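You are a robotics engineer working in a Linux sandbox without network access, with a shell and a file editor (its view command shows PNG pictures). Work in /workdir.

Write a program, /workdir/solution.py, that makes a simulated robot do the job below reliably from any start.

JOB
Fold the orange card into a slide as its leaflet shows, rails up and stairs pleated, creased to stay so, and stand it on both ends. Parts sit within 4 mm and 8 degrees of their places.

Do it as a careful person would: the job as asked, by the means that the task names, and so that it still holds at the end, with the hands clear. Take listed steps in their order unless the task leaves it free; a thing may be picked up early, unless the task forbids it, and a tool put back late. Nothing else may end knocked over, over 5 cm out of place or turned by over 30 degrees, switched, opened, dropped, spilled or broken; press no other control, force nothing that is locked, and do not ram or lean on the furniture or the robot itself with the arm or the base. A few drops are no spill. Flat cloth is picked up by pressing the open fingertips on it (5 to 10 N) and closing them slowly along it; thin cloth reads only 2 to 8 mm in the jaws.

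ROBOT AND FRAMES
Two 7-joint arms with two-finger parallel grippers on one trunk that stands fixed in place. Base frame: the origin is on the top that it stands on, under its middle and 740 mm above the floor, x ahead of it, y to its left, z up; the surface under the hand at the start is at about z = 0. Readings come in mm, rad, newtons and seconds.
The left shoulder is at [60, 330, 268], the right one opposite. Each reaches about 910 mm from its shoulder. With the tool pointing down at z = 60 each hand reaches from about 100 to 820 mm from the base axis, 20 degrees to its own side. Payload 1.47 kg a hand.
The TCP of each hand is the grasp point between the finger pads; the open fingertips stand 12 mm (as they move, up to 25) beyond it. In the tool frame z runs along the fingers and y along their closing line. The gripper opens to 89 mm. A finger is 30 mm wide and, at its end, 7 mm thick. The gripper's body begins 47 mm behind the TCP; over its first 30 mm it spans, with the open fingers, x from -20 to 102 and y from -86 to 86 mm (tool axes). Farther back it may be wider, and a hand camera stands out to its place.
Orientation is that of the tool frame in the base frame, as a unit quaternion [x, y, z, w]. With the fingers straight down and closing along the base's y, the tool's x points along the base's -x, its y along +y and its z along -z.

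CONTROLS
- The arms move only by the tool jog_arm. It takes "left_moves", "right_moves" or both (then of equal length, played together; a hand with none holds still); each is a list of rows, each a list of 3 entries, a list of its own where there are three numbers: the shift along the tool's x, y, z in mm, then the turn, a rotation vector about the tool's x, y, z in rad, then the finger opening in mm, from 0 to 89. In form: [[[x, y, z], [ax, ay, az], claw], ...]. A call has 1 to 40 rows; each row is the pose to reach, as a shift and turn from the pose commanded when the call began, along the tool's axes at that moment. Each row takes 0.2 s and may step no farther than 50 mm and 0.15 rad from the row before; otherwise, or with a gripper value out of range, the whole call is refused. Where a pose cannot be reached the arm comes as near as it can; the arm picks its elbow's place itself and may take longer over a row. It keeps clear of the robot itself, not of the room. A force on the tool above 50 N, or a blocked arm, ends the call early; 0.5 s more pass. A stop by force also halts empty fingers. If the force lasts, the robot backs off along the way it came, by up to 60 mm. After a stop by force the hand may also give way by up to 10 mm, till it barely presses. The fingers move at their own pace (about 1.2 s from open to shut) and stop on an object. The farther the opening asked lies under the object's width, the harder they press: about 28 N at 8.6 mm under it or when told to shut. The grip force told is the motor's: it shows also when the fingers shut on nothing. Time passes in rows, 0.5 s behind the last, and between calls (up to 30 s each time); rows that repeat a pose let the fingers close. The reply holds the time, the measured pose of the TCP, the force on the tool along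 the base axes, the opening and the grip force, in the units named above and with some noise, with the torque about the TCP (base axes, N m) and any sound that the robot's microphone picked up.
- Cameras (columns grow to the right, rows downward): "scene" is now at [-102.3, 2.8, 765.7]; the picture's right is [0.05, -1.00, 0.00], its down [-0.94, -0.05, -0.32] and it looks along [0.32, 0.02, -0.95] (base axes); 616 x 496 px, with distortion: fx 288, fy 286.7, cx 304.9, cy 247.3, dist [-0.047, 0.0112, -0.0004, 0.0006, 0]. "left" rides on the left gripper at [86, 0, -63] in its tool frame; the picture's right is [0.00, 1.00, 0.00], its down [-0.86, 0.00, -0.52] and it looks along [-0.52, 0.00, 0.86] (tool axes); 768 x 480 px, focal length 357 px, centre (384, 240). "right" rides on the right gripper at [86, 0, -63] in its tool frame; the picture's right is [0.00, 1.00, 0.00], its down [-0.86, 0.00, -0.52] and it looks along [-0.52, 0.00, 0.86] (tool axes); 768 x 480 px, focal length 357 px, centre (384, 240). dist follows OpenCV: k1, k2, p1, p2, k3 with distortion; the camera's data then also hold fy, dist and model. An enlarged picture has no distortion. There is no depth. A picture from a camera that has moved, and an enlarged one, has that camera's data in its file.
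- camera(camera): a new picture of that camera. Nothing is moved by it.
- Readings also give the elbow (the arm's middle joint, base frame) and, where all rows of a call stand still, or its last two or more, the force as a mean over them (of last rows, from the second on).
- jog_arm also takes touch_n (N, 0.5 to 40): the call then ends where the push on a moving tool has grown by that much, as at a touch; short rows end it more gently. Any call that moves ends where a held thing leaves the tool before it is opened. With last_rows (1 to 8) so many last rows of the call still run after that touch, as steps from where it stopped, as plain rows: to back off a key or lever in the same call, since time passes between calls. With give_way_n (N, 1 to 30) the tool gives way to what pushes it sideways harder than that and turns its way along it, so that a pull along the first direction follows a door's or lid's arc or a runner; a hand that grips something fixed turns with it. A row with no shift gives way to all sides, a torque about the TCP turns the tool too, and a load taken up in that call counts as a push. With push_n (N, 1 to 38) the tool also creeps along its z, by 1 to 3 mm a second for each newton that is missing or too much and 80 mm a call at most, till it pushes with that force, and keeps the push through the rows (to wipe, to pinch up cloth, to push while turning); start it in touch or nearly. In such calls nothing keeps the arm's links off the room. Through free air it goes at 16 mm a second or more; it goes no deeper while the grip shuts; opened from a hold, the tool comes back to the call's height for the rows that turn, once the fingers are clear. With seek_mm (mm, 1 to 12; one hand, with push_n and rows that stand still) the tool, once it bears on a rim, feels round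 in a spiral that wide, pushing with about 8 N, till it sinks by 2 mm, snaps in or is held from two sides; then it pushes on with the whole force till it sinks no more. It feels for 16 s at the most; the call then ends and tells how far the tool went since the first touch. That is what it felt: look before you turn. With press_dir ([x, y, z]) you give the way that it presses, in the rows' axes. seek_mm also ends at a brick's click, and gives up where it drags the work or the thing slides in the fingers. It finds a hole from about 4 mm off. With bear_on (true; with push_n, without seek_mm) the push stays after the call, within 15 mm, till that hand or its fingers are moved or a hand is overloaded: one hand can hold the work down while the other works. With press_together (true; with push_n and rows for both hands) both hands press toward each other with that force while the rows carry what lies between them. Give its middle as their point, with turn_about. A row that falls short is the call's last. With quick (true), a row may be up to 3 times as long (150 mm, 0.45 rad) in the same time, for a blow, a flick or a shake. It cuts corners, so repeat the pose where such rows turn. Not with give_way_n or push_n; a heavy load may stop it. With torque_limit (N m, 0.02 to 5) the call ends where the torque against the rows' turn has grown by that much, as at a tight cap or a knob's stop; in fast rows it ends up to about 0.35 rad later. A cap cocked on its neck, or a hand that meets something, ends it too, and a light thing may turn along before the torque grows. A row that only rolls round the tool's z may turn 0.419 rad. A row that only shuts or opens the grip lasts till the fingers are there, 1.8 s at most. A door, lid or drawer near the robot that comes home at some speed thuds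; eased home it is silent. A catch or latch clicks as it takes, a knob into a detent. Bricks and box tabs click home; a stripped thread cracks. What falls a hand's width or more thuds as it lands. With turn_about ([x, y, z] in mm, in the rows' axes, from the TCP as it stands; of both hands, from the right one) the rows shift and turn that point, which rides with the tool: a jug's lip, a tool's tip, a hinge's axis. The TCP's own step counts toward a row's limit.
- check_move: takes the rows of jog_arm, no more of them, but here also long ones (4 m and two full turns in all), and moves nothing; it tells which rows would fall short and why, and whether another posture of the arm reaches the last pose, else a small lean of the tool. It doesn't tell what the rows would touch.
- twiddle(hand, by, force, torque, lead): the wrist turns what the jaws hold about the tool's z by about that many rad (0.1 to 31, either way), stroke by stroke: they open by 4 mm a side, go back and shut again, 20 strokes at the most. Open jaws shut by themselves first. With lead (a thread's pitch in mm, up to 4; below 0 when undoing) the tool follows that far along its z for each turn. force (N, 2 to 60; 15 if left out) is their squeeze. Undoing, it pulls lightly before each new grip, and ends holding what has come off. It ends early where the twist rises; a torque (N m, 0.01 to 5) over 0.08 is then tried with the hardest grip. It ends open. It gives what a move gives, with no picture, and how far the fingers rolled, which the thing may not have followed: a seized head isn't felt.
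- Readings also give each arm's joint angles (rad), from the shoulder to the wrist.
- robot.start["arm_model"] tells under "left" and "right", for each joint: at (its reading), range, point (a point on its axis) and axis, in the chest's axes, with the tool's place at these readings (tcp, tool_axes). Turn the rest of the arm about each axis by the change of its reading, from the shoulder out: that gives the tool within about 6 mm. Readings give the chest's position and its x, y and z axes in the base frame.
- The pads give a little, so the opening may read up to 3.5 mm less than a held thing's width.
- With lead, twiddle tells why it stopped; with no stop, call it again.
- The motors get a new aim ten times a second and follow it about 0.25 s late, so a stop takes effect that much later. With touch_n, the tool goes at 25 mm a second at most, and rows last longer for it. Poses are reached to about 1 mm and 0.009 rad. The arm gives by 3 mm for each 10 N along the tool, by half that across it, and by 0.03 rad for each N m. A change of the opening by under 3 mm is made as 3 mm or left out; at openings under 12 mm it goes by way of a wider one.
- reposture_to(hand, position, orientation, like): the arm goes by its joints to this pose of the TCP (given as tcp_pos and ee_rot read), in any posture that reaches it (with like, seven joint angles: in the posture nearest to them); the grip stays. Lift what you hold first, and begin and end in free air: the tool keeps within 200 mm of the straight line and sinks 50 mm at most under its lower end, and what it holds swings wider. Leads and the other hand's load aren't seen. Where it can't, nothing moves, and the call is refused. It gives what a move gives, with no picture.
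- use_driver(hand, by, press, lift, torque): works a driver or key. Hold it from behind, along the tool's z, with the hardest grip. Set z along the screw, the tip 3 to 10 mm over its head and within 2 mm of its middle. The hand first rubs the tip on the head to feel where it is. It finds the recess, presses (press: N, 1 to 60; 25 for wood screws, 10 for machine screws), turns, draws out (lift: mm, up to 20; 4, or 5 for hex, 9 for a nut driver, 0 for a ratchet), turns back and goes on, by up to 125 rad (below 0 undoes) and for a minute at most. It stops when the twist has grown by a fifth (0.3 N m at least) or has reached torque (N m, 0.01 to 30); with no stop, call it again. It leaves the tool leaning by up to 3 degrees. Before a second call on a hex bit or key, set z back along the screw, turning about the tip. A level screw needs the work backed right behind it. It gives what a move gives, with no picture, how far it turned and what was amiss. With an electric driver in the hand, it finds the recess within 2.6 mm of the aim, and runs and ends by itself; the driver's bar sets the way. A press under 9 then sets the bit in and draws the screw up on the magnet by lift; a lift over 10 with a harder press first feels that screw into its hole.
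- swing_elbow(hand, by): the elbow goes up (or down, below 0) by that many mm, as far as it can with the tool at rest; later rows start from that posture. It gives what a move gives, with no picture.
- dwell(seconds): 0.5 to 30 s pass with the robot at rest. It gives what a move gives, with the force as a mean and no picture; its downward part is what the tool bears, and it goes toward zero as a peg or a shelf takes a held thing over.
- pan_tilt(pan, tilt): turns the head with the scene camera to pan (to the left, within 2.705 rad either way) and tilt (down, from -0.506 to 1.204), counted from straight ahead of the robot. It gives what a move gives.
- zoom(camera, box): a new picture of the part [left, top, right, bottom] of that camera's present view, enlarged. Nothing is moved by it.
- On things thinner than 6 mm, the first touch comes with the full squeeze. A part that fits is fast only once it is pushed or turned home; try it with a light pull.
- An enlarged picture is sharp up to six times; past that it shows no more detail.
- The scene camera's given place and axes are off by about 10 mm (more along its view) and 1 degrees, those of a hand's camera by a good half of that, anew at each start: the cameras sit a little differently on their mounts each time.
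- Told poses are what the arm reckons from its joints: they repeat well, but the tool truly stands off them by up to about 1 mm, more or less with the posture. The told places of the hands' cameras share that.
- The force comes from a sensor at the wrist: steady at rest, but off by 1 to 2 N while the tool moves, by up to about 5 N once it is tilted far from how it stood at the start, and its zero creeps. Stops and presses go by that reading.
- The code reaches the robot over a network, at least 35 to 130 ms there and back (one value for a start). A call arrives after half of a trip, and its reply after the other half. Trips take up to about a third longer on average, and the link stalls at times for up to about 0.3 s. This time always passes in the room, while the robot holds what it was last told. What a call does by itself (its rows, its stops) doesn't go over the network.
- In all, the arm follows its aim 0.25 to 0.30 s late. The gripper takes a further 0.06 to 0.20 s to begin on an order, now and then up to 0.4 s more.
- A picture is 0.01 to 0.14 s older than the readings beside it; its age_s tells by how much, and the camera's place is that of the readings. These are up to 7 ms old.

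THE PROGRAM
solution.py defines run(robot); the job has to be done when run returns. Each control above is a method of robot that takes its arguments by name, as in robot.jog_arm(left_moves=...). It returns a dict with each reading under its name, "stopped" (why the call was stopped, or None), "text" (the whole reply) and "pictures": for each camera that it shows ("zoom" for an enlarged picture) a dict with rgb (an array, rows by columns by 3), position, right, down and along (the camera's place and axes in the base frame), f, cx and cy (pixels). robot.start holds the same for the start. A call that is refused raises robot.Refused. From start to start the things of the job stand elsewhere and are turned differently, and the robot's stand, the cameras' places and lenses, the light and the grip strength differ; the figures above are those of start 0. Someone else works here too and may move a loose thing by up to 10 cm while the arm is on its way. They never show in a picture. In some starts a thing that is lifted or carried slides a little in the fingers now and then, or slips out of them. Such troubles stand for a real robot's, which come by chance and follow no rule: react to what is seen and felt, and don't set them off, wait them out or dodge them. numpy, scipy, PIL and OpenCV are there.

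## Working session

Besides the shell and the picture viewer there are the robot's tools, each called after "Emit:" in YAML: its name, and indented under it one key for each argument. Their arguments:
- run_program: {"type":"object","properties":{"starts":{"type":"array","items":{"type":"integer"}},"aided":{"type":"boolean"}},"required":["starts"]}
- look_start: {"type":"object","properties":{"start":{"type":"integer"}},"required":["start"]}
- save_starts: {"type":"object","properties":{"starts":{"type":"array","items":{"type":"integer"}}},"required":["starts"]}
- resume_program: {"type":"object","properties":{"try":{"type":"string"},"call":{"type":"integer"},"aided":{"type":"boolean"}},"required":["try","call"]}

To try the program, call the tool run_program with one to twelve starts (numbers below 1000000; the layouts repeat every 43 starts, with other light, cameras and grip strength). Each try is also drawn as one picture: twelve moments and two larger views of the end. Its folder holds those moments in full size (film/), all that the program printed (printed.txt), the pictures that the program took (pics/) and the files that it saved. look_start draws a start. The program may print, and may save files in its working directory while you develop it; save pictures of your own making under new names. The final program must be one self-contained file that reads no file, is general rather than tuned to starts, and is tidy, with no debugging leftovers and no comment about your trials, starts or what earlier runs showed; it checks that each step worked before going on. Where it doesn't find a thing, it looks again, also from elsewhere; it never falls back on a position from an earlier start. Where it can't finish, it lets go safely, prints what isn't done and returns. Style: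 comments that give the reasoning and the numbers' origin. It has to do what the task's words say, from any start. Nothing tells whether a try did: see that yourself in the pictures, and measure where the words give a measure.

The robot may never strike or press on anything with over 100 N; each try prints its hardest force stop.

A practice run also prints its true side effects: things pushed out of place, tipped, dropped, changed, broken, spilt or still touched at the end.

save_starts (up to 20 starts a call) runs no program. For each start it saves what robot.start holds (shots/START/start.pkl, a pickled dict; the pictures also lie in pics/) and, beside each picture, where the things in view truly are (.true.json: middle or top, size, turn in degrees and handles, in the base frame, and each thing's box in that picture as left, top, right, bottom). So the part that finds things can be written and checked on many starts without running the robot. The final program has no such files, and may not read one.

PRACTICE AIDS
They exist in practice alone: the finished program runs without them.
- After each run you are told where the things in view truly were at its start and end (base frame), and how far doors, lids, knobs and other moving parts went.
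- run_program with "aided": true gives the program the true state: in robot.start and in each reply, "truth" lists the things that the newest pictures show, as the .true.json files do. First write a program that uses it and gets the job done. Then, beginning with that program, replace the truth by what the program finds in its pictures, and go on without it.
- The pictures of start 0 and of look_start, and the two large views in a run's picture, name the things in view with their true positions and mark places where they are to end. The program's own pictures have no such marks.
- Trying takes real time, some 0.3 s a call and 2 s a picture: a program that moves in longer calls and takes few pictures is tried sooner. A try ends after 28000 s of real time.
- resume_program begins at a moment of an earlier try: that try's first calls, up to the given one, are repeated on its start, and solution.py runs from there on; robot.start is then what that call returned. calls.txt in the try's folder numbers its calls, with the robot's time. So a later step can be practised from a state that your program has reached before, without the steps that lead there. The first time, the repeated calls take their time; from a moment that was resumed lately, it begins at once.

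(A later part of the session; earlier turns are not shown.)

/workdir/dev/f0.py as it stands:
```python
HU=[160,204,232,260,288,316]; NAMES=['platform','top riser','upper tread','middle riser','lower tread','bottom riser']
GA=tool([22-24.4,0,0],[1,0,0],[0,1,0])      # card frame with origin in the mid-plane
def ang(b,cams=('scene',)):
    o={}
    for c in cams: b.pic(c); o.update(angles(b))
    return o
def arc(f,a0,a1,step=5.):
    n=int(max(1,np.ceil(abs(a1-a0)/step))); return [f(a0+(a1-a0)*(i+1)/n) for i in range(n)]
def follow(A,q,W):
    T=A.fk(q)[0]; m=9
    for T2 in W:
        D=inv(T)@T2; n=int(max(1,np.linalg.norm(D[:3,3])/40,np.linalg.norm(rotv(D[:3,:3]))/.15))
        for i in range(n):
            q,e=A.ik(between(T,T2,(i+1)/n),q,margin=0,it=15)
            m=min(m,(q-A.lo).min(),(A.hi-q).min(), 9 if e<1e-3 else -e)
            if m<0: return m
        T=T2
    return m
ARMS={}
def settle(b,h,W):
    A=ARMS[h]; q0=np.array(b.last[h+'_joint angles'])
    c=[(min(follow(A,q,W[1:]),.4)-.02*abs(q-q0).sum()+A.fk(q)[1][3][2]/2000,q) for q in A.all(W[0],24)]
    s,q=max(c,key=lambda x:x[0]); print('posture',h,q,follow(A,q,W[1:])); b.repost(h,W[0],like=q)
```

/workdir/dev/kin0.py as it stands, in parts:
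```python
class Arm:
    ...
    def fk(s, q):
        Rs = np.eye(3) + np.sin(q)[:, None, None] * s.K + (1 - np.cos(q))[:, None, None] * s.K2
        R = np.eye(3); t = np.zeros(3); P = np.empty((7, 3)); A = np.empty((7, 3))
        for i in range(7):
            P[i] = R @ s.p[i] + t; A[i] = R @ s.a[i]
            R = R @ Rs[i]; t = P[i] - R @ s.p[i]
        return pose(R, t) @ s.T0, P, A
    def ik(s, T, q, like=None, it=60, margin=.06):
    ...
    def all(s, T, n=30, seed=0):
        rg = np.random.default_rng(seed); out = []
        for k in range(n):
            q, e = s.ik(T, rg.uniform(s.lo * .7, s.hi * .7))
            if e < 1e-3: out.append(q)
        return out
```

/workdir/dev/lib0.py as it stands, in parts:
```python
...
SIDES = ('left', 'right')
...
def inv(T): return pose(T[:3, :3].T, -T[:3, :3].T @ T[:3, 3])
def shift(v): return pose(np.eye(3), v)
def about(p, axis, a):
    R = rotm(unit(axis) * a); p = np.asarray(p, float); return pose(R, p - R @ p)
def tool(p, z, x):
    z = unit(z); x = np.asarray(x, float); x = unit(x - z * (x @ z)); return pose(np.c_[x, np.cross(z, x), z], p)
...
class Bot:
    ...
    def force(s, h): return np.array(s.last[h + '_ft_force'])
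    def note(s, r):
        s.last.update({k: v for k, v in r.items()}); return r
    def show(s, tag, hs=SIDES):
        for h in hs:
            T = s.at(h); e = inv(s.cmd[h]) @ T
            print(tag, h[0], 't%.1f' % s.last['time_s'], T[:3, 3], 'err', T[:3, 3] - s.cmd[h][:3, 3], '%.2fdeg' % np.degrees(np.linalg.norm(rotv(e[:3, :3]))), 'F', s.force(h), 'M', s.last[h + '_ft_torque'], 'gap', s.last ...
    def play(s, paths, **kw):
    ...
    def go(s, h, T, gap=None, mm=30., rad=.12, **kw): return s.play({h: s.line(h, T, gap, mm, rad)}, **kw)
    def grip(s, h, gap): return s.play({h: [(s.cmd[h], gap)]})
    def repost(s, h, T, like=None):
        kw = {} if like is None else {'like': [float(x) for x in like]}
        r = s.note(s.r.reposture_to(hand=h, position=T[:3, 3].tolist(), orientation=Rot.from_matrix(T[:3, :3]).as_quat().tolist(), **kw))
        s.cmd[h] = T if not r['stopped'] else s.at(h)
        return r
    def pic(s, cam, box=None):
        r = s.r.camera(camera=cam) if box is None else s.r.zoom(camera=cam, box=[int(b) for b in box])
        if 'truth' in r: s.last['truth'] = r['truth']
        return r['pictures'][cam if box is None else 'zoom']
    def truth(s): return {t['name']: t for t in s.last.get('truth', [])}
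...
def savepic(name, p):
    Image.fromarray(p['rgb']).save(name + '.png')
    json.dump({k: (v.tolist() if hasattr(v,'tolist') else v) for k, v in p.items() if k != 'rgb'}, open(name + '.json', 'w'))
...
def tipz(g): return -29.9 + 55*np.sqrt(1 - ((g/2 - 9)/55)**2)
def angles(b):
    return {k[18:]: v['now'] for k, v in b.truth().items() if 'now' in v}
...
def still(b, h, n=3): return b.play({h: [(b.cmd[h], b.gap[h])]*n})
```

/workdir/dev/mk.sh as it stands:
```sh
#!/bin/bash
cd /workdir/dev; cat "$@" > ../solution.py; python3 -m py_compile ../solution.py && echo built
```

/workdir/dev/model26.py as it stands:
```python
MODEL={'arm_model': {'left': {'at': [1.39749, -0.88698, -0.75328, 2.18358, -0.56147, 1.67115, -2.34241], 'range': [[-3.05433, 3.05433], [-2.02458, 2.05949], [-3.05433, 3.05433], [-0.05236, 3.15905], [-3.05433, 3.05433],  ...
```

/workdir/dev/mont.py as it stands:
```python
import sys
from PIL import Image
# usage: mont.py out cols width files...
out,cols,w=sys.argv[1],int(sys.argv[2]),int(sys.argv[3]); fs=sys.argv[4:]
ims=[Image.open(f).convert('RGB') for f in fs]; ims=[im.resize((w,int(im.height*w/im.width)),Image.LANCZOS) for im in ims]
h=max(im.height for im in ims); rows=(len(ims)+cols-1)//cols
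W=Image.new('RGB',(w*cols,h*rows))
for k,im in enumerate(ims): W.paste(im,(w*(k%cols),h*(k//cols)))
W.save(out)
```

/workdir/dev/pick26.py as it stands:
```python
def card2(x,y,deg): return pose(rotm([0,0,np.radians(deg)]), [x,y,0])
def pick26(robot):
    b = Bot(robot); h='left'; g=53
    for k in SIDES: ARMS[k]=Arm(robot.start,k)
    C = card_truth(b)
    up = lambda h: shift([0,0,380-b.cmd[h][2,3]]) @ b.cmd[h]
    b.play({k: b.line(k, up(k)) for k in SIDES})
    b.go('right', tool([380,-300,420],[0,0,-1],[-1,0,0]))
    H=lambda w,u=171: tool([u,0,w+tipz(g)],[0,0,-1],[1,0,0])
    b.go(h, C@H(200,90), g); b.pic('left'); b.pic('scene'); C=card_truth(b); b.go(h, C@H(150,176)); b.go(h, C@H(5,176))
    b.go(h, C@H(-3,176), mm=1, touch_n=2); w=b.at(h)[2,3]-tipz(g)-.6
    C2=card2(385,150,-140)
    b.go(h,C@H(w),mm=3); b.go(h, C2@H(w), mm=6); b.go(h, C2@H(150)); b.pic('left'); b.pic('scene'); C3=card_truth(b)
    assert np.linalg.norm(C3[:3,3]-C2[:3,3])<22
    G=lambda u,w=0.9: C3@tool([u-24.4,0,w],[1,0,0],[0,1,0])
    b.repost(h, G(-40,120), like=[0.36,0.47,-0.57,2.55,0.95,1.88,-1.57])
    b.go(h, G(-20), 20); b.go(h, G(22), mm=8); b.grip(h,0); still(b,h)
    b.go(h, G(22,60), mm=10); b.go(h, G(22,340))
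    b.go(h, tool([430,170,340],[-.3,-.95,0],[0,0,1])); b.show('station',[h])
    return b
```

```bash
cd /workdir
tail -3 runs/023_start69/calls.txt
cat > dev/e12.py <<'E'
def run(robot):
    b = Bot(robot); A,B='left','right'; b.gap[A]=0
    K=b.cmd[A]@inv(GA); uk=160
    def V(g,s1,dd=0,cl=1.5): return K@tool([uk-s1+15,24-46+dd+tipz(g),.9+cl-g/2],[0,-1,0],[-1,0,0])
    G=lambda a,dd=0: K@about([uk,0,0],[0,1,0],np.radians(-a))@tool([uk+17+15,24-9+dd+tipz(2),0],[0,-1,0],[-1,0,0])
    b.play({B:[(G(x,50),30) for x in np.linspace(-83,0,14)]})
    for g,rub in ((13,0),(9,0),(6.5,0),(13,1)):
        s1=((g-2.4)*.766-.9)/.643-.5
        b.go(B,V(g,-10,90),g); b.go(B,V(g,-10),mm=10); b.go(B,V(g,s1),mm=1.5); b.show('V',[B]); a=ang(b,[B]); print([a.get(n) for n in NAMES])
        if rub:
            b.go(B,V(g,s1+2.5,0,0),mm=1); b.show('rubin',[B])
            for i in range(3): b.go(B,V(g,s1+2.5,40,0),mm=3); b.go(B,V(g,s1+2.5,0,0),mm=3); b.show('rub',[B])
        else:
            b.grip(B,0); still(b,B,2); b.show('Vshut',[B]); savepic('V%d'%g,b.pic(B)); a=angles(b); print([a.get(n) for n in NAMES])
            b.note(robot.dwell(seconds=10)); b.show('Vheld',[B])
        b.grip(B,g+6); b.go(B,V(g+6,-10),mm=3); b.go(B,V(g+6,-10,90),mm=10)
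        a=ang(b,[B]); print('after V',g,[a.get(n) for n in NAMES])
E
dev/mk.sh lib0.py kin0.py f0.py e12.py
```

```text
62 234.5 s jog_arm
63 234.6 s camera
64 238.0 s jog_arm
built
```

Emit:
resume_program:
  try: "023_start69"
  call: 64
  aided: true

```text
start 69: the program ran to its end; ended at 352 s after 52 calls; force stops 0; side effects: card slide is still touched; picture: runs/024_start69/film.png
truly, at the start (base frame, mm): orange card slide middle [141.0, 19.0, 1.0], turned -116.0 degrees; orange card slide far rail middle [170.0, 4.0, 1.0], turned to 0.0 degrees (shut 92.0, open 0.0); orange card slide platform middle [97.0, -73.0, 1.0], turned to -0.0 degrees (shut -42.0, open 0.0)
truly, at the end (base frame, mm): orange card slide middle [405.0, 91.0, 338.0], turned -107.0 degrees; orange card slide near rail middle [406.0, 92.0, 305.0], turned to 0.5 degrees (shut 92.0, open 0.0); orange card slide far rail middle [405.0, 89.0, 370.0], turned to -0.0 degrees (shut 92.0, open 0.0); orange card slide platform middle [401.0, 6.0, 334.0], turned to -83.0 degrees (shut -42.0, open 0.0); orange card slide top riser middle [434.0, -9.0, 334.0], turned to 0.2 degrees (shut -94.0, open 0.0); orange card slide upper tread middle [460.0, -21.0, 334.0], turned to 0.2 degrees (shut 94.0, open 0.0); orange card slide middle riser middle [485.0, -32.0, 334.0], turned to -0.1 degrees (shut -94.0, open 0.0); orange card slide lower tread middle [511.0, -44.0, 334.0], turned to -0.0 degrees (shut 94.0, open 0.0); orange card slide bottom riser middle [536.0, -56.0, 334.0], turned to -0.0 degrees (shut -94.0, open 0.0)
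truly, parts that move: orange card slide far rail turns from 92 (shut) to 0 (open) degrees: 0 at the start, 0 to 0 on the way, -0 at the end; orange card slide platform turns from -42 (shut) to 0 (open) degrees: -0 at the start, -140 to 30 on the way, -83 at the end; orange card slide near rail turns from 92 (shut) to 0 (open) degrees: 0 at the start, 0 to 0.6 on the way, 0.5 at the end; orange card slide top riser turns from -94 (shut) to 0 (open) degrees: -0 at the start, -1.5 to 0.4 on the way, 0.2 at the end; orange card slide upper tread turns from 94 (shut) to 0 (open) degrees: -0 at the start, -0.3 to 0.2 on the way, 0.2 at the end; orange card slide middle riser turns from -94 (shut) to 0 (open) degrees: -0 at the start, -0.1 to -0 on the way, -0.1 at the end; orange card slide lower tread turns from 94 (shut) to 0 (open) degrees: -0 at the start, -0 to -0 on the way, -0 at the end; orange card slide bottom riser turns from -94 (shut) to 0 (open) degrees: -0 at the start, -0 to -0 on the way, -0 at the end
V r t248.8 [383.9   9.  342.9] err [-0.41 -0.56  0.24] 0.35deg F [-0.1 -1.1  0.3] M [0.03, 0.0, 0.01] gap 12.8 0.4 
[-134.3, -0.5, 0.1, 0.0, -0.0, -0.0]
Vshut r t251.3 [383.9   8.8 342.8] err [-0.41 -0.76  0.14] 0.59deg F [ 0.4 -1.1  0.2] M [0.05, 0.02, -0.14] gap 10.0 28.1 
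[-140.0, -0.5, -0.0, 0.0, -0.0, -0.0]
Vheld r t262.1 [383.9   8.8 342.8] err [-0.41 -0.76  0.14] 0.59deg F [ 0.5 -1.1  0.3] M [0.04, 0.02, -0.16] gap 10.0 27.6 
after V 13 [-83.5, -0.2, 0.0, 0.0, -0.0, -0.0]
V r t274.3 [380.5   5.4 342.8] err [-0.48 -0.2   0.28] 0.39deg F [-0.1 -1.1  0.3] M [-0.02, 0.02, 0.01] gap 9.6 0.1 
[-131.0, -0.3, 0.0, 0.0, -0.0, -0.0]
Vshut r t276.6 [380.7   5.1 342.8] err [-0.28 -0.5   0.28] 0.22deg F [ 0.1 -1.1  0.1] M [0.01, -0.02, -0.09] gap 6.0 28.0 
[-140.0, -0.6, -0.2, -0.1, -0.0, -0.0]
Vheld r t287.5 [380.7   5.1 342.8] err [-0.28 -0.5   0.28] 0.22deg F [ 0.2 -1.   0.2] M [-0.04, -0.02, -0.1] gap 6.0 28.7 
after V 9 [-83.5, 0.0, -0.1, -0.1, -0.0, -0.0]
V r t299.1 [378.    2.1 342.8] err [-0.9  -1.03  0.4 ] 0.19deg F [-0.6 -2.2  0. ] M [-0.04, 0.03, 0.02] gap 6.4 0.2 
[-113.6, 0.0, -0.1, -0.1, -0.0, -0.0]
Vshut r t301.6 [378.2   2.4 343.1] err [-0.7  -0.73  0.7 ] 0.34deg F [-0.7 -1.6  0.3] M [-0.11, 0.01, -0.01] gap 3.2 27.6 
[-140.0, -0.5, -0.3, -0.1, -0.0, -0.0]
Vheld r t312.4 [378.3   2.4 343.1] err [-0.6  -0.73  0.7 ] 0.34deg F [-0.7 -1.8  0.3] M [-0.12, 0.02, -0.02] gap 3.2 27.9 
after V 6.5 [-83.5, 0.1, -0.2, -0.1, -0.0, -0.0]
V r t324.4 [383.5   9.4 342.9] err [-0.81 -0.16  0.24] 0.30deg F [-0.1 -0.5  0.2] M [-0.01, 0.0, 0.01] gap 12.0 0.3 
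[-136.7, -0.1, -0.2, -0.1, -0.0, -0.0]
rubin r t325.7 [385.5  10.9 343.3] err [-0.98 -0.6   0.64] 0.30deg F [-0.8 -1.  -0.3] M [-0.02, -0.03, 0.01] gap 12.4 0.5 
rub r t332.5 [386.4  10.9 343.3] err [-0.08 -0.6   0.64] 0.30deg F [-0.8 -0.2  1.4] M [-0.04, -0.03, 0.03] gap 12.4 0.4 
rub r t339.3 [385.4  11.  343. ] err [-1.08 -0.5   0.34] 0.27deg F [-0.3 -0.3  1. ] M [0.01, 0.0, 0.01] gap 12.4 0.4 
rub r t346.2 [385.6  10.9 343.8] err [-0.88 -0.6   1.14] 0.27deg F [-0.4 -1.1  1.9] M [0.02, 0.01, 0.01] gap 12.4 1.4 
after V 13 [-83.0, 0.2, 0.2, -0.1, -0.0, -0.0]
```

```bash
cd /workdir
python3 dev/mont.py /tmp/m.png 6 330 $(for i in 0 1 2 3 4 6 7 8 9 10 11 12 13 14 15 16 17 18 19 20 21 22 23 24 25 27 28 29 30 31; do echo shots/$i/pics/000_scene.png; done)
```

```text
(no output)
```

View /tmp/m.png

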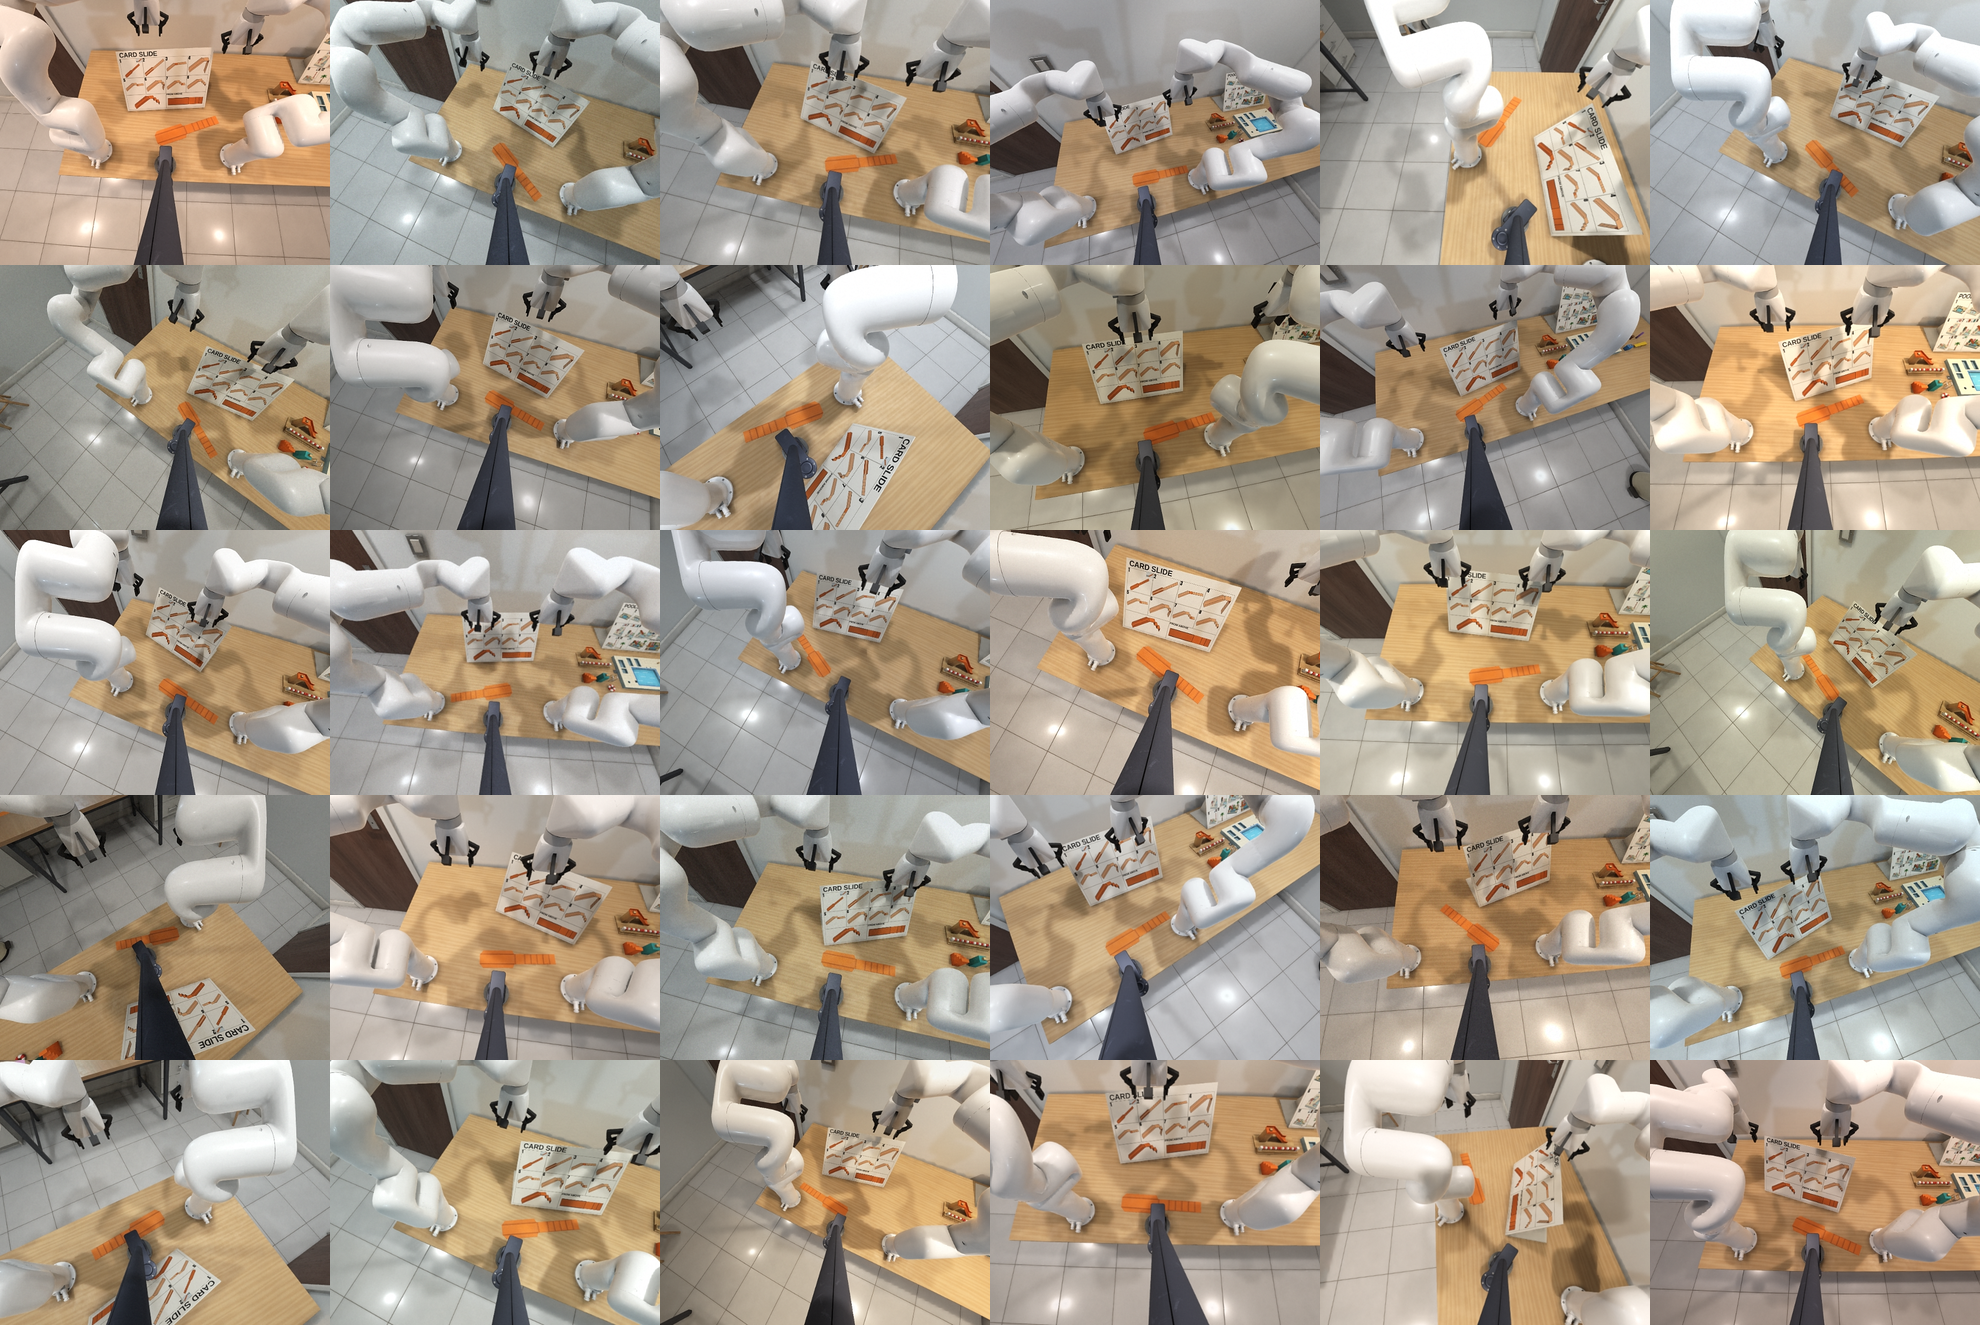

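```bash
cd /workdir && cat >> dev/f0.py <<'E'
def panel(a,k):
    F=np.eye(4)
    for i in range(k): F=F@about([HU[i],0,0],[0,1,0],-np.radians(a[i]))
    return F
def settle2(b,h,Ws):
    A=ARMS[h]; q0=np.array(b.last[h+'_joint angles']); c=[]
    for i,W in enumerate(Ws):
        qs=[A.ik(W[0],q0)]; qs=[q for q,e in qs if e<1e-3]+A.all(W[0],16)
        c+=[(min(follow(A,q,W[1:]),.3)-.02*abs(q-q0).sum()+A.fk(q)[1][3][2]/2000,i,q) for q in qs]
    s,i,q=max(c,key=lambda x:x[0]); print('posture',h,i,q,'%.2f'%follow(A,q,Ws[i][1:])); b.repost(h,Ws[i][0],like=q); return i
def rep(b,tag,cams=('scene',)):
    a=ang(b,cams); print(tag,[a.get(n) for n in ['far rail','near rail']+NAMES],'FB',b.force('right'),'gaps',b.last['left_finger_gap'],b.last['right_finger_gap'],(b.last['stopped'] or '')[:60]); return a
E
cat > dev/e13.py <<'E'
def run(robot):
    b = Bot(robot); A,B='left','right'; b.gap[A]=0
    for h in SIDES: ARMS[h]=Arm(MODEL,h)
    ga=GA.copy(); K=b.cmd[A]@inv(ga); uB=44
    for s in (1,-1):
        if s<0:
            K0=K; f=lambda a:K0@about([0,0,0],[1,0,0],np.radians(a))
            b.play({A:[(T@ga,0) for T in arc(f,0,-180,8)]}); K=f(-180)
        G=lambda dd,g,w=0: tool([uB,s*(24+dd+tipz(g)),w],[0,-s,0],[1,0,0])
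        b.grip(B,20)
        if s>0: settle2(b,B,[[K@G(70,20),K@G(-10,2)]])
        b.go(B,K@G(70,20)); b.go(B,K@G(7,2),mm=15); b.grip(B,0); still(b,B,2); rep(b,'pinched')
        b.grip(A,8); ga=shift([0,-s*3.5,0])@GA; b.go(A,K@ga,mm=3); still(b,A,2); b.grip(A,0); still(b,A,2); b.show('regrip')
        K0=K; f=lambda a:K0@about([0,s*24,0],[s,0,0],-np.radians(a))
        b.play({A:[(T@ga,0) for T in arc(f,0,118,6)]+[(f(118)@ga,0)]*2}); rep(b,'118')
        b.play({A:[(T@ga,0) for T in arc(f,118,66,6)]}); b.grip(B,12); b.go(B,K@G(60,12),mm=15); rep(b,'free')
        b.play({A:[(T@ga,0) for T in arc(f,66,0,8)]})
        h=11.5; g=h+2.4; w=h-g/2
        b.go(B,K@G(25,g,w),g); b.go(B,K@G(12,g,w),mm=6); b.go(B,K@G(-9,g,w),mm=2); still(b,B,2); rep(b,'pushed'); b.show('p')
        b.play({B:[(K@G(-9,g,w-1),0)]*8}); rep(b,'V'); b.show('v'); savepic('V%d'%s,b.pic(B))
        b.note(robot.dwell(seconds=12)); b.play({B:[(K@G(-9,g,w),g)]*4}); b.go(B,K@G(12,g,w),mm=3); b.go(B,K@G(70,g,w)); rep(b,'done')
        print(b.truth()['orange card slide'], K@np.array([80,0,0,1]))
E
dev/mk.sh lib0.py kin0.py model26.py f0.py e13.py
```

```text
built
```

Emit:
resume_program:
  try: "018_start26"
  call: 38
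  aided: true

```text
start 26: the program crashed; ended at 44 s after 1 calls; force stops 0; side effects: card slide is still touched; picture: runs/025_start26/film.png
truly, at the start (base frame, mm): orange card slide middle [141.0, 19.0, 1.0], turned -116.0 degrees; orange card slide far rail middle [170.0, 4.0, 1.0], turned to 0.0 degrees (shut 92.0, open 0.0); orange card slide platform middle [97.0, -73.0, 1.0], turned to -0.0 degrees (shut -42.0, open 0.0); orange card slide near rail middle [111.0, 32.0, 1.0], turned to 0.0 degrees (shut 92.0, open 0.0); orange card slide top riser middle [81.0, -106.0, 1.0], turned to -0.0 degrees (shut -94.0, open 0.0); orange card slide upper tread middle [69.0, -131.0, 1.0], turned to -0.0 degrees (shut 94.0, open 0.0)
truly, at the end (base frame, mm): orange card slide middle [406.0, 92.0, 339.0], turned -107.0 degrees; orange card slide far rail middle [406.0, 91.0, 371.0], turned to 0.0 degrees (shut 92.0, open 0.0); orange card slide near rail middle [406.0, 91.0, 306.0], turned to 0.2 degrees (shut 92.0, open 0.0); orange card slide bottom riser middle [333.0, -147.0, 337.0], turned to -0.0 degrees (shut -94.0, open 0.0); orange card slide platform middle [376.0, -6.0, 338.0], turned to -0.3 degrees (shut -42.0, open 0.0); orange card slide lower tread middle [341.0, -120.0, 337.0], turned to -0.0 degrees (shut 94.0, open 0.0); orange card slide top riser middle [366.0, -40.0, 338.0], turned to -0.0 degrees (shut -94.0, open 0.0); orange card slide middle riser middle [349.0, -94.0, 337.0], turned to -0.0 degrees (shut -94.0, open 0.0); orange card slide upper tread middle [358.0, -67.0, 337.0], turned to -0.0 degrees (shut 94.0, open 0.0)
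truly, parts that move: orange card slide far rail turns from 92 (shut) to 0 (open) degrees: 0 at the start, 0 to 0 on the way, 0 at the end; orange card slide platform turns from -42 (shut) to 0 (open) degrees: -0 at the start, -0.3 to -0 on the way, -0.3 at the end; orange card slide near rail turns from 92 (shut) to 0 (open) degrees: 0 at the start, 0 to 0.2 on the way, 0.2 at the end; orange card slide top riser turns from -94 (shut) to 0 (open) degrees: -0 at the start, -0 to -0 on the way, -0 at the end; orange card slide upper tread turns from 94 (shut) to 0 (open) degrees: -0 at the start, -0 to -0 on the way, -0 at the end; orange card slide bottom riser turns from -94 (shut) to 0 (open) degrees: -0 at the start, -0 to -0 on the way, -0 at the end; orange card slide lower tread turns from 94 (shut) to 0 (open) degrees: -0 at the start, -0 to -0 on the way, -0 at the end; orange card slide middle riser turns from -94 (shut) to 0 (open) degrees: -0 at the start, -0 to -0 on the way, -0 at the end
Traceback (most recent call last):
  File "solution.py", line 172, in run
    if s>0: settle2(b,B,[[K@G(70,20),K@G(-10,2)]])
            ~~~~~~~^^^^^^^^^^^^^^^^^^^^^^^^^^^^^^^
  File "solution.py", line 159, in settle2
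    s,i,q=max(c,key=lambda x:x[0]); print('posture',h,i,q,'%.2f'%follow(A,q,Ws[i][1:])); b.repost(h,Ws[i][0],like=q); return i
          ~~~^^^^^^^^^^^^^^^^^^^^^
ValueError: max() iterable argument is empty
```

```bash
cd /workdir && sed -i 's/    ga=GA.copy(); K=/    b.go(A,shift([-110,-50,-50])@b.cmd[A]); ga=GA.copy(); K=/' dev/e13.py && dev/mk.sh lib0.py kin0.py model26.py f0.py e13.py
```

```text
built
```

Emit:
resume_program:
  try: "018_start26"
  call: 38
  aided: true

```text
start 26: the program ran to its end; ended at 154 s after 65 calls; force stops 0; side effects: card slide is still touched; picture: runs/026_start26/film.png
truly, at the start (base frame, mm): orange card slide middle [141.0, 19.0, 1.0], turned -116.0 degrees; orange card slide far rail middle [170.0, 4.0, 1.0], turned to 0.0 degrees (shut 92.0, open 0.0); orange card slide platform middle [97.0, -73.0, 1.0], turned to -0.0 degrees (shut -42.0, open 0.0); orange card slide near rail middle [111.0, 32.0, 1.0], turned to 0.0 degrees (shut 92.0, open 0.0); orange card slide top riser middle [81.0, -106.0, 1.0], turned to -0.0 degrees (shut -94.0, open 0.0); orange card slide upper tread middle [69.0, -131.0, 1.0], turned to -0.0 degrees (shut 94.0, open 0.0)
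truly, at the end (base frame, mm): orange card slide middle [299.0, 43.0, 288.0], turned -107.0 degrees; orange card slide far rail middle [306.0, 40.0, 260.0], turned to 59.5 degrees (shut 92.0, open 0.0); orange card slide near rail middle [307.0, 39.0, 312.0], turned to 88.5 degrees (shut 92.0, open 0.0); orange card slide platform middle [270.0, -55.0, 288.0], turned to 0.2 degrees (shut -42.0, open 0.0); orange card slide top riser middle [260.0, -90.0, 288.0], turned to 0.7 degrees (shut -94.0, open 0.0); orange card slide upper tread middle [253.0, -117.0, 288.0], turned to 1.0 degrees (shut 94.0, open 0.0); orange card slide middle riser middle [246.0, -144.0, 288.0], turned to 0.7 degrees (shut -94.0, open 0.0); orange card slide lower tread middle [239.0, -171.0, 288.0], turned to 0.0 degrees (shut 94.0, open 0.0); orange card slide bottom riser middle [232.0, -198.0, 287.0], turned to -0.0 degrees (shut -94.0, open 0.0)
truly, parts that move: orange card slide far rail turns from 92 (shut) to 0 (open) degrees: 0 at the start, -0.1 to 116.6 on the way, 59.5 at the end; orange card slide platform turns from -42 (shut) to 0 (open) degrees: -0 at the start, -0.3 to 1.1 on the way, 0.2 at the end; orange card slide near rail turns from 92 (shut) to 0 (open) degrees: 0 at the start, -2.3 to 148 on the way, 88.5 at the end; orange card slide top riser turns from -94 (shut) to 0 (open) degrees: -0 at the start, -0 to 0.9 on the way, 0.7 at the end; orange card slide upper tread turns from 94 (shut) to 0 (open) degrees: -0 at the start, -0 to 1 on the way, 1 at the end; orange card slide bottom riser turns from -94 (shut) to 0 (open) degrees: -0 at the start, -0 to -0 on the way, -0 at the end; orange card slide lower tread turns from 94 (shut) to 0 (open) degrees: -0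 at the start, -0 to -0 on the way, 0 at the end; orange card slide middle riser turns from -94 (shut) to 0 (open) degrees: -0 at the start, -0 to 0.7 on the way, 0.7 at the end
ed [87.9, 0.2, 0.3, 0.8, 1.0, 0.7, 0.0, -0.0] FB [-5.8  0.5  9.8] gaps 2.1 15.0 
p l t79.1 [321.6 121.5 283.6] err [ 1.9  1.  -2.9] 0.84deg F [ 5.6  1.4 -9. ] M [0.4, 0.01, 0.26] gap 2.1 24.6 
p r t79.1 [299.4  78.4 335.2] err [-2.28  0.9   5.14] 0.66deg F [-5.8  0.5  9.8] M [0.08, 0.0, 0.06] gap 15.0 5.8 
V [93.6, 0.2, 0.3, 0.7, 1.0, 0.7, 0.0, -0.0] FB [-1.8 -0.5  3.5] gaps 2.1 0.0 stopped in row 8 (right hand): the held thing left the tool;
v l t81.7 [322.7 121.7 283.9] err [ 3.   1.2 -2.6] 0.95deg F [ 1.6  2.  -2.9] M [0.19, -0.03, 0.11] gap 2.1 24.5 stopped in row 8 (right hand): the held thing left the tool; the commanded pose is now the
v r t81.7 [299.4  78.6 334.8] err [0. 0. 0.] 0.00deg F [-1.8 -0.5  3.5] M [0.07, -0.07, 0.0] gap 0.0 0.5 stopped in row 8 (right hand): the held thing left the tool; the commanded pose is now the
done [59.5, 0.2, 0.2, 0.7, 1.0, 0.7, 0.0, -0.0] FB [-0.1 -0.2  0.1] gaps 2.1 12.9 
{'name': 'orange card slide', 'centre': [299.0, 42.0, 286.0], 'size': [160.0, 48.0, 2.0], 'yaw': -107.0, 'tilt': 90, 'foot_top_z': [261.0, 312.0]} [295.42  41.76 290.     1.  ]
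pinched [59.5, -2.2, 0.2, 0.7, 1.0, 0.7, 0.0, -0.0] FB [ 2.3 -1.2  0.1] gaps 2.1 2.1 
regrip l t115.7 [321.7 120.7 284.7] err [ 2.   0.2 -1.8] 0.98deg F [-2.4  2.9  0.2] M [-0.01, -0.08, -0.01] gap 2.1 24.5 
regrip r t115.7 [307.5  75.3 345.9] err [ 1.47 -0.86  0.38] 0.16deg F [ 2.3 -1.   0. ] M [0.02, -0.12, -0.05] gap 2.1 24.4 
118 [59.5, 113.8, 0.2, 0.7, 1.0, 0.7, 0.0, -0.0] FB [ 1.5 -0.9  0. ] gaps 2.1 2.4 
free [59.5, 58.2, 0.2, 0.7, 1.0, 0.7, 0.0, -0.0] FB [ 0.  -0.4 -0.3] gaps 2.1 11.9 
pushed [59.5, 115.1, 0.2, 0.7, 1.0, 0.7, 0.0, -0.0] FB [-0.2 -0.2  5.1] gaps 2.1 14.7 
p l t134.3 [322.7 120.8 283.9] err [ 3.   0.3 -2.6] 1.31deg F [ 0.   1.7 -4.7] M [0.27, -0.01, 0.1] gap 2.1 24.2 
p r t134.3 [310.2  74.4 332.3] err [-0.18 -0.42  2.24] 0.35deg F [-0.2 -0.2  5.1] M [0.06, -0.05, 0.01] gap 14.7 0.0 
V [59.5, 147.6, 0.2, 0.7, 1.0, 0.7, 0.0, -0.0] FB [ 0.  -0.9  4.7] gaps 2.1 3.8 
v l t136.6 [322.7 121.  284. ] err [ 3.   0.5 -2.5] 1.39deg F [-0.4  2.3 -4.2] M [0.25, -0.04, 0.06] gap 2.1 23.7 
v r t136.6 [309.3  75.  331.6] err [-0.12 -0.11  1.54] 0.46deg F [ 0.  -0.9  4.7] M [0.03, -0.08, 0.03] gap 3.8 28.1 
done [59.5, 88.5, 0.2, 0.7, 1.0, 0.7, 0.0, -0.0] FB [-0.2 -0.5  0.2] gaps 2.1 13.6 
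{'name': 'orange card slide', 'centre': [299.0, 43.0, 288.0], 'size': [160.0, 48.0, 2.0], 'yaw': -107.0, 'tilt': 90, 'foot_top_z': [264.0, 312.0]} [295.42  41.76 290.     1.  ]
```

```bash
cd /workdir && head -12 runs/026_start26/printed.txt | cut -c1-220; cat runs/026_start26/calls.txt | sed -n '39,60p' | tr '\n' ';'; python3 dev/mont.py /tmp/m.png 2 640 runs/026_start26/V1.png runs/026_start26/V-1.png
```

```text
posture right 0 [ 0.29  1.3   2.43  1.36 -1.41  2.45 -2.56] 0.53
pinched [-0.1, 0.2, -0.3, -0.0, -0.0, -0.0, -0.0, -0.0] FB [-0.1 -0.3  0.1] gaps 2.1 2.1 
regrip l t60.2 [320.2 120.7 286.5] err [0.5 0.2 0. ] 0.23deg F [-0.2  2.   0.4] M [0.05, -0.02, 0.12] gap 2.1 23.9 
regrip r t60.2 [306.   75.9 345.1] err [-0.03 -0.26 -0.42] 0.20deg F [ 0.1 -0.1  0. ] M [0.01, -0.05, -0.06] gap 2.1 23.7 
118 [116.6, 0.2, -0.3, -0.0, -0.0, -0.0, -0.0, -0.0] FB [0.7 0.6 0.1] gaps 2.1 2.1 
free [59.8, 0.2, 1.1, 0.9, 0.6, 0.1, -0.0, -0.0] FB [-0.3 -0.3  0. ] gaps 2.1 11.9 
pushed [87.9, 0.2, 0.3, 0.8, 1.0, 0.7, 0.0, -0.0] FB [-5.8  0.5  9.8] gaps 2.1 15.0 
p l t79.1 [321.6 121.5 283.6] err [ 1.9  1.  -2.9] 0.84deg F [ 5.6  1.4 -9. ] M [0.4, 0.01, 0.26] gap 2.1 24.6 
p r t79.1 [299.4  78.4 335.2] err [-2.28  0.9   5.14] 0.66deg F [-5.8  0.5  9.8] M [0.08, 0.0, 0.06] gap 15.0 5.8 
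V [93.6, 0.2, 0.3, 0.7, 1.0, 0.7, 0.0, -0.0] FB [-1.8 -0.5  3.5] gaps 2.1 0.0 stopped in row 8 (right hand): the held thing left the tool;
v l t81.7 [322.7 121.7 283.9] err [ 3.   1.2 -2.6] 0.95deg F [ 1.6  2.  -2.9] M [0.19, -0.03, 0.11] gap 2.1 24.5 stopped in row 8 (right hand): the held thing left the tool; the commanded pose is now the
v r t81.7 [299.4  78.6 334.8] err [0. 0. 0.] 0.00deg F [-1.8 -0.5  3.5] M [0.07, -0.07, 0.0] gap 0.0 0.5 stopped in row 8 (right hand): the held thing left the tool; the commanded pose is now the
39 44.2 s jog_arm;40 46.0 s jog_arm;41 50.0 s reposture_to;42 50.8 s jog_arm;43 52.4 s jog_arm;44 53.8 s jog_arm;45 54.7 s jog_arm;46 54.8 s camera;47 56.1 s jog_arm;48 57.1 s jog_arm;49 58.1 s jog_arm;50 59.2 s jog_arm;51 60.2 s jog_arm;52 65.2 s jog_arm;53 65.3 s camera;54 67.7 s jog_arm;55 68.8 s jog_arm;56 70.2 s jog_arm;57 70.3 s camera;58 72.7 s jog_arm;59 74.2 s jog_arm;60 75.3 s jog_arm;
```

View /tmp/m.png

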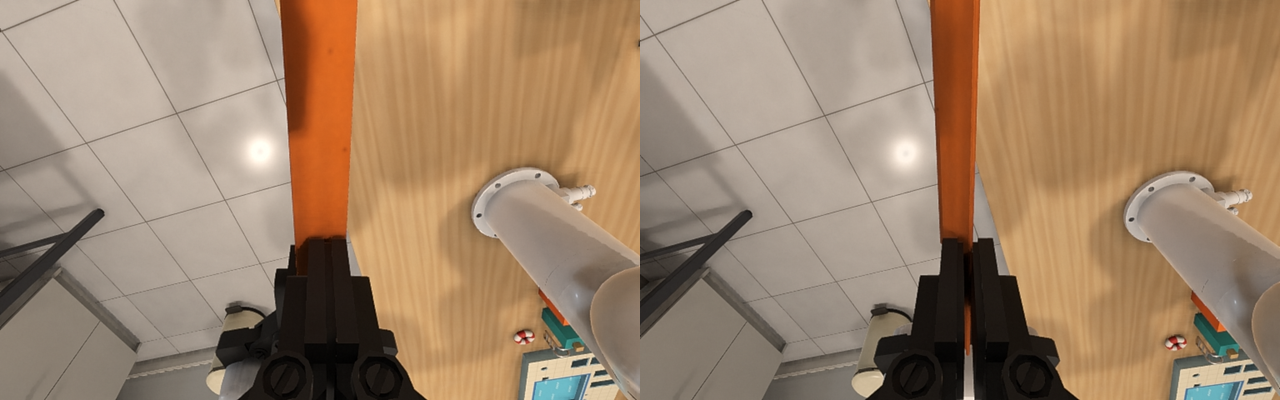

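```bash
cd /workdir
tail -1 runs/026_start26/calls.txt
cat > dev/e14.py <<'E'
def run(robot):
    b = Bot(robot); A,B='left','right'; b.gap[A]=0
    for h in SIDES: ARMS[h]=Arm(MODEL,h)
    ga=shift([0,3.5,0])@GA; K=b.cmd[A]@inv(ga); s=-1; d=18; dep=16
    a=ang(b,('scene',B)); 
    for k,tos in enumerate([(-88,),(-130,-142),(130,145,155,165),(-130,-150,-160,-170),(130,150,170,180),(-130,-150,-160,-170)]):
        an=[a[n] for n in NAMES]; F=K@panel(an,k); uk=HU[k]; sg=np.sign(tos[0])
        GG=lambda x: (lambda t,dd=0: F@about([uk,0,0],[0,1,0],np.radians(-t))@tool([uk+d+15,s*(24-dep+dd+tipz(2)),0],[0,-s,0],[x,0,0]))
        b.grip(B,26)
        i=settle2(b,B,[[G(an[k],70),G(an[k])]+arc(G,an[k],tos[-1],20) for G in (GG(1),GG(-1))]); G=GG((1,-1)[i])
        b.go(B,G(an[k]),mm=15); b.grip(B,0); still(b,B,2); now=an[k]
        for to in tos:
            b.play({B:[(T,0) for T in arc(G,now,to,5)]+[(G(to),0)]*2}); now=to; rep(b,'k%d %d'%(k,to),(B,'scene'))
        b.note(robot.dwell(seconds=10)); savepic('top%d'%k,b.pic(B))
        back=sg*88 if k else -52
        b.play({B:[(T,0) for T in arc(G,now,back,4)]}); b.grip(B,14); b.go(B,G(back,70),mm=10); a=rep(b,'free',(B,'scene')); savepic('free%d'%k,b.pic(B))
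E
dev/mk.sh lib0.py kin0.py model26.py f0.py e14.py
```

```text
103 153.9 s camera
built
```

Emit:
resume_program:
  try: "026_start26"
  call: 103
  aided: true

```text
start 26: the program ran to its end; ended at 371 s after 137 calls; force stops 0; side effects: card slide is still touched; picture: runs/027_start26/film.png
truly, at the start (base frame, mm): orange card slide middle [141.0, 19.0, 1.0], turned -116.0 degrees; orange card slide far rail middle [170.0, 4.0, 1.0], turned to 0.0 degrees (shut 92.0, open 0.0); orange card slide platform middle [97.0, -73.0, 1.0], turned to -0.0 degrees (shut -42.0, open 0.0); orange card slide near rail middle [111.0, 32.0, 1.0], turned to 0.0 degrees (shut 92.0, open 0.0); orange card slide top riser middle [81.0, -106.0, 1.0], turned to -0.0 degrees (shut -94.0, open 0.0); orange card slide upper tread middle [69.0, -131.0, 1.0], turned to -0.0 degrees (shut 94.0, open 0.0)
truly, at the end (base frame, mm): orange card slide middle [300.0, 43.0, 288.0], turned -107.0 degrees; orange card slide far rail middle [306.0, 40.0, 260.0], turned to 59.4 degrees (shut 92.0, open 0.0); orange card slide near rail middle [307.0, 39.0, 312.0], turned to 88.5 degrees (shut 92.0, open 0.0); orange card slide bottom riser middle [147.0, 19.0, 289.0], turned to -46.7 degrees (shut -94.0, open 0.0); orange card slide lower tread middle [161.0, -2.0, 288.0], turned to 1.2 degrees (shut 94.0, open 0.0); orange card slide middle riser middle [184.0, -18.0, 288.0], turned to 1.5 degrees (shut -94.0, open 0.0); orange card slide upper tread middle [207.0, -34.0, 288.0], turned to 1.1 degrees (shut 94.0, open 0.0); orange card slide top riser middle [230.0, -51.0, 288.0], turned to -72.3 degrees (shut -94.0, open 0.0); orange card slide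 platform middle [259.0, -47.0, 287.0], turned to -38.3 degrees (shut -42.0, open 0.0)
truly, parts that move: orange card slide far rail turns from 92 (shut) to 0 (open) degrees: 0 at the start, -0.1 to 116.6 on the way, 59.4 at the end; orange card slide platform turns from -42 (shut) to 0 (open) degrees: -0 at the start, -88.9 to 1.1 on the way, -38.3 at the end; orange card slide near rail turns from 92 (shut) to 0 (open) degrees: 0 at the start, -2.3 to 148 on the way, 88.5 at the end; orange card slide top riser turns from -94 (shut) to 0 (open) degrees: -0 at the start, -140 to 0.9 on the way, -72.3 at the end; orange card slide upper tread turns from 94 (shut) to 0 (open) degrees: -0 at the start, -42 to 152.6 on the way, 1.1 at the end; orange card slide bottom riser turns from -94 (shut) to 0 (open) degrees: -0 at the start, -100.2 to 0.6 on the way, -46.7 at the end; orange card slide lower tread turns from 94 (shut) to 0 (open) degrees: -0 at the start, -24.5 to 51 on the way, 1.2 at the end; orange card slide middle riser turns from -94 (shut) to 0 (open) degrees: -0 at the start, -99.7 to 87.3 on the way, 1.5 at the end
9, -0.1, 0.8, 0.6, 0.0, -0.0] FB [-0.2 -0.5  0.1] gaps 2.1 14.0 
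posture right 0 [-0.92  0.86  2.5   2.07 -0.48  1.78 -1.87] 0.42
k1 -130 [59.5, 88.5, -48.8, -130.9, -0.7, 0.6, 0.0, -0.0] FB [0.2 0.3 0.3] gaps 2.1 2.1 
k1 -142 [59.5, 88.5, -51.1, -140.0, -1.9, 0.6, 0.0, -0.0] FB [0.3 2.7 0.3] gaps 2.1 2.4 
free [59.5, 88.5, -48.6, -83.4, -0.6, 0.6, 0.0, -0.0] FB [-0.4 -0.2  0.1] gaps 2.1 14.0 
posture right 1 [-0.97  0.58  2.45  1.95 -0.36  1.63  2.57] 0.46
k2 130 [59.5, 88.5, -49.9, -78.3, 125.1, 0.3, 0.0, -0.0] FB [-0.9 -0.5  0.5] gaps 2.1 2.1 
k2 145 [59.5, 88.5, -50.1, -79.0, 141.3, 0.2, 0.0, -0.0] FB [-1.2 -0.3  0.5] gaps 2.1 2.1 
k2 155 [59.5, 88.5, -50.4, -78.0, 150.6, 0.1, 0.0, -0.0] FB [-1.1 -0.4  0.4] gaps 2.1 2.1 
k2 165 [59.5, 88.5, -55.7, -65.7, 152.5, -0.0, 0.0, -0.0] FB [-2.6 -1.3  0.6] gaps 2.1 2.1 
free [59.4, 88.5, -47.8, -82.6, 86.3, -0.1, 0.0, -0.0] FB [-0.3 -0.2  0.1] gaps 2.1 14.0 
posture right 0 [-0.85  0.87  2.55  2.1  -0.46  1.78 -1.87] 0.30
k3 -130 [59.4, 88.5, -28.1, -46.7, -42.0, -56.4, -0.8, -0.0] FB [-0.1  0.3  0.1] gaps 2.1 2.1 
k3 -150 [59.4, 88.5, -28.1, -47.9, -39.3, -78.2, -0.7, -0.0] FB [0.3 0.3 0.3] gaps 2.1 2.1 
k3 -160 [59.4, 88.5, -27.7, -49.6, -38.3, -87.9, -0.5, -0.0] FB [0.  0.2 0.6] gaps 2.1 2.1 
k3 -170 [59.4, 88.5, -28.0, -50.2, -36.2, -99.6, -0.5, -0.0] FB [0.3 0.3 0.4] gaps 2.1 2.1 
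free [59.4, 88.5, -39.7, -68.6, 6.5, -46.5, 0.1, -0.0] FB [-0.3 -0.3  0. ] gaps 2.1 14.0 
posture right 0 [-0.52  0.71  2.27  1.88 -0.54  1.72 -0.04] 0.36
k4 130 [59.4, 88.5, -80.4, -72.1, 42.3, 78.8, 12.3, 0.5] FB [-0.5 -0.8  0.5] gaps 2.1 2.1 
k4 150 [59.4, 88.5, -88.1, -58.8, 41.6, 84.8, 21.3, 0.6] FB [-0.2 -1.   0.5] gaps 2.1 2.1 
k4 170 [59.4, 88.5, -88.9, -55.3, 38.3, 87.3, 39.6, 0.6] FB [-0.4 -1.1  0.7] gaps 2.1 2.1 
k4 180 [59.4, 88.5, -88.6, -55.1, 37.5, 87.3, 50.2, 0.6] FB [ 0.  -1.1  0.3] gaps 2.1 2.1 
free [59.4, 88.5, -42.4, -83.4, -1.3, 44.8, 26.4, 0.0] FB [-0.2 -0.3  0. ] gaps 2.1 14.0 
posture right 0 [-0.27  1.05  2.44  2.03 -0.66  1.94 -1.25] 0.61
k5 -130 [59.4, 88.5, -29.4, -49.8, -8.6, -16.9, -24.5, -56.3] FB [-0.2 -0.1  0.2] gaps 2.1 2.1 
k5 -150 [59.4, 88.5, -29.9, -49.9, -7.1, -18.4, -23.1, -77.3] FB [-0.1 -0.2  0.2] gaps 2.1 2.1 
k5 -160 [59.4, 88.5, -29.9, -50.3, -6.8, -18.9, -21.8, -88.0] FB [-0.2 -0.3  0.2] gaps 2.1 2.1 
k5 -170 [59.4, 88.5, -29.4, -50.9, -6.1, -19.6, -20.6, -99.2] FB [-0.1 -0.2 -0.2] gaps 2.1 2.1 
free [59.4, 88.5, -38.3, -72.3, 1.1, 1.5, 1.2, -46.7] FB [-0.4 -0.5  0.1] gaps 2.1 14.0
```

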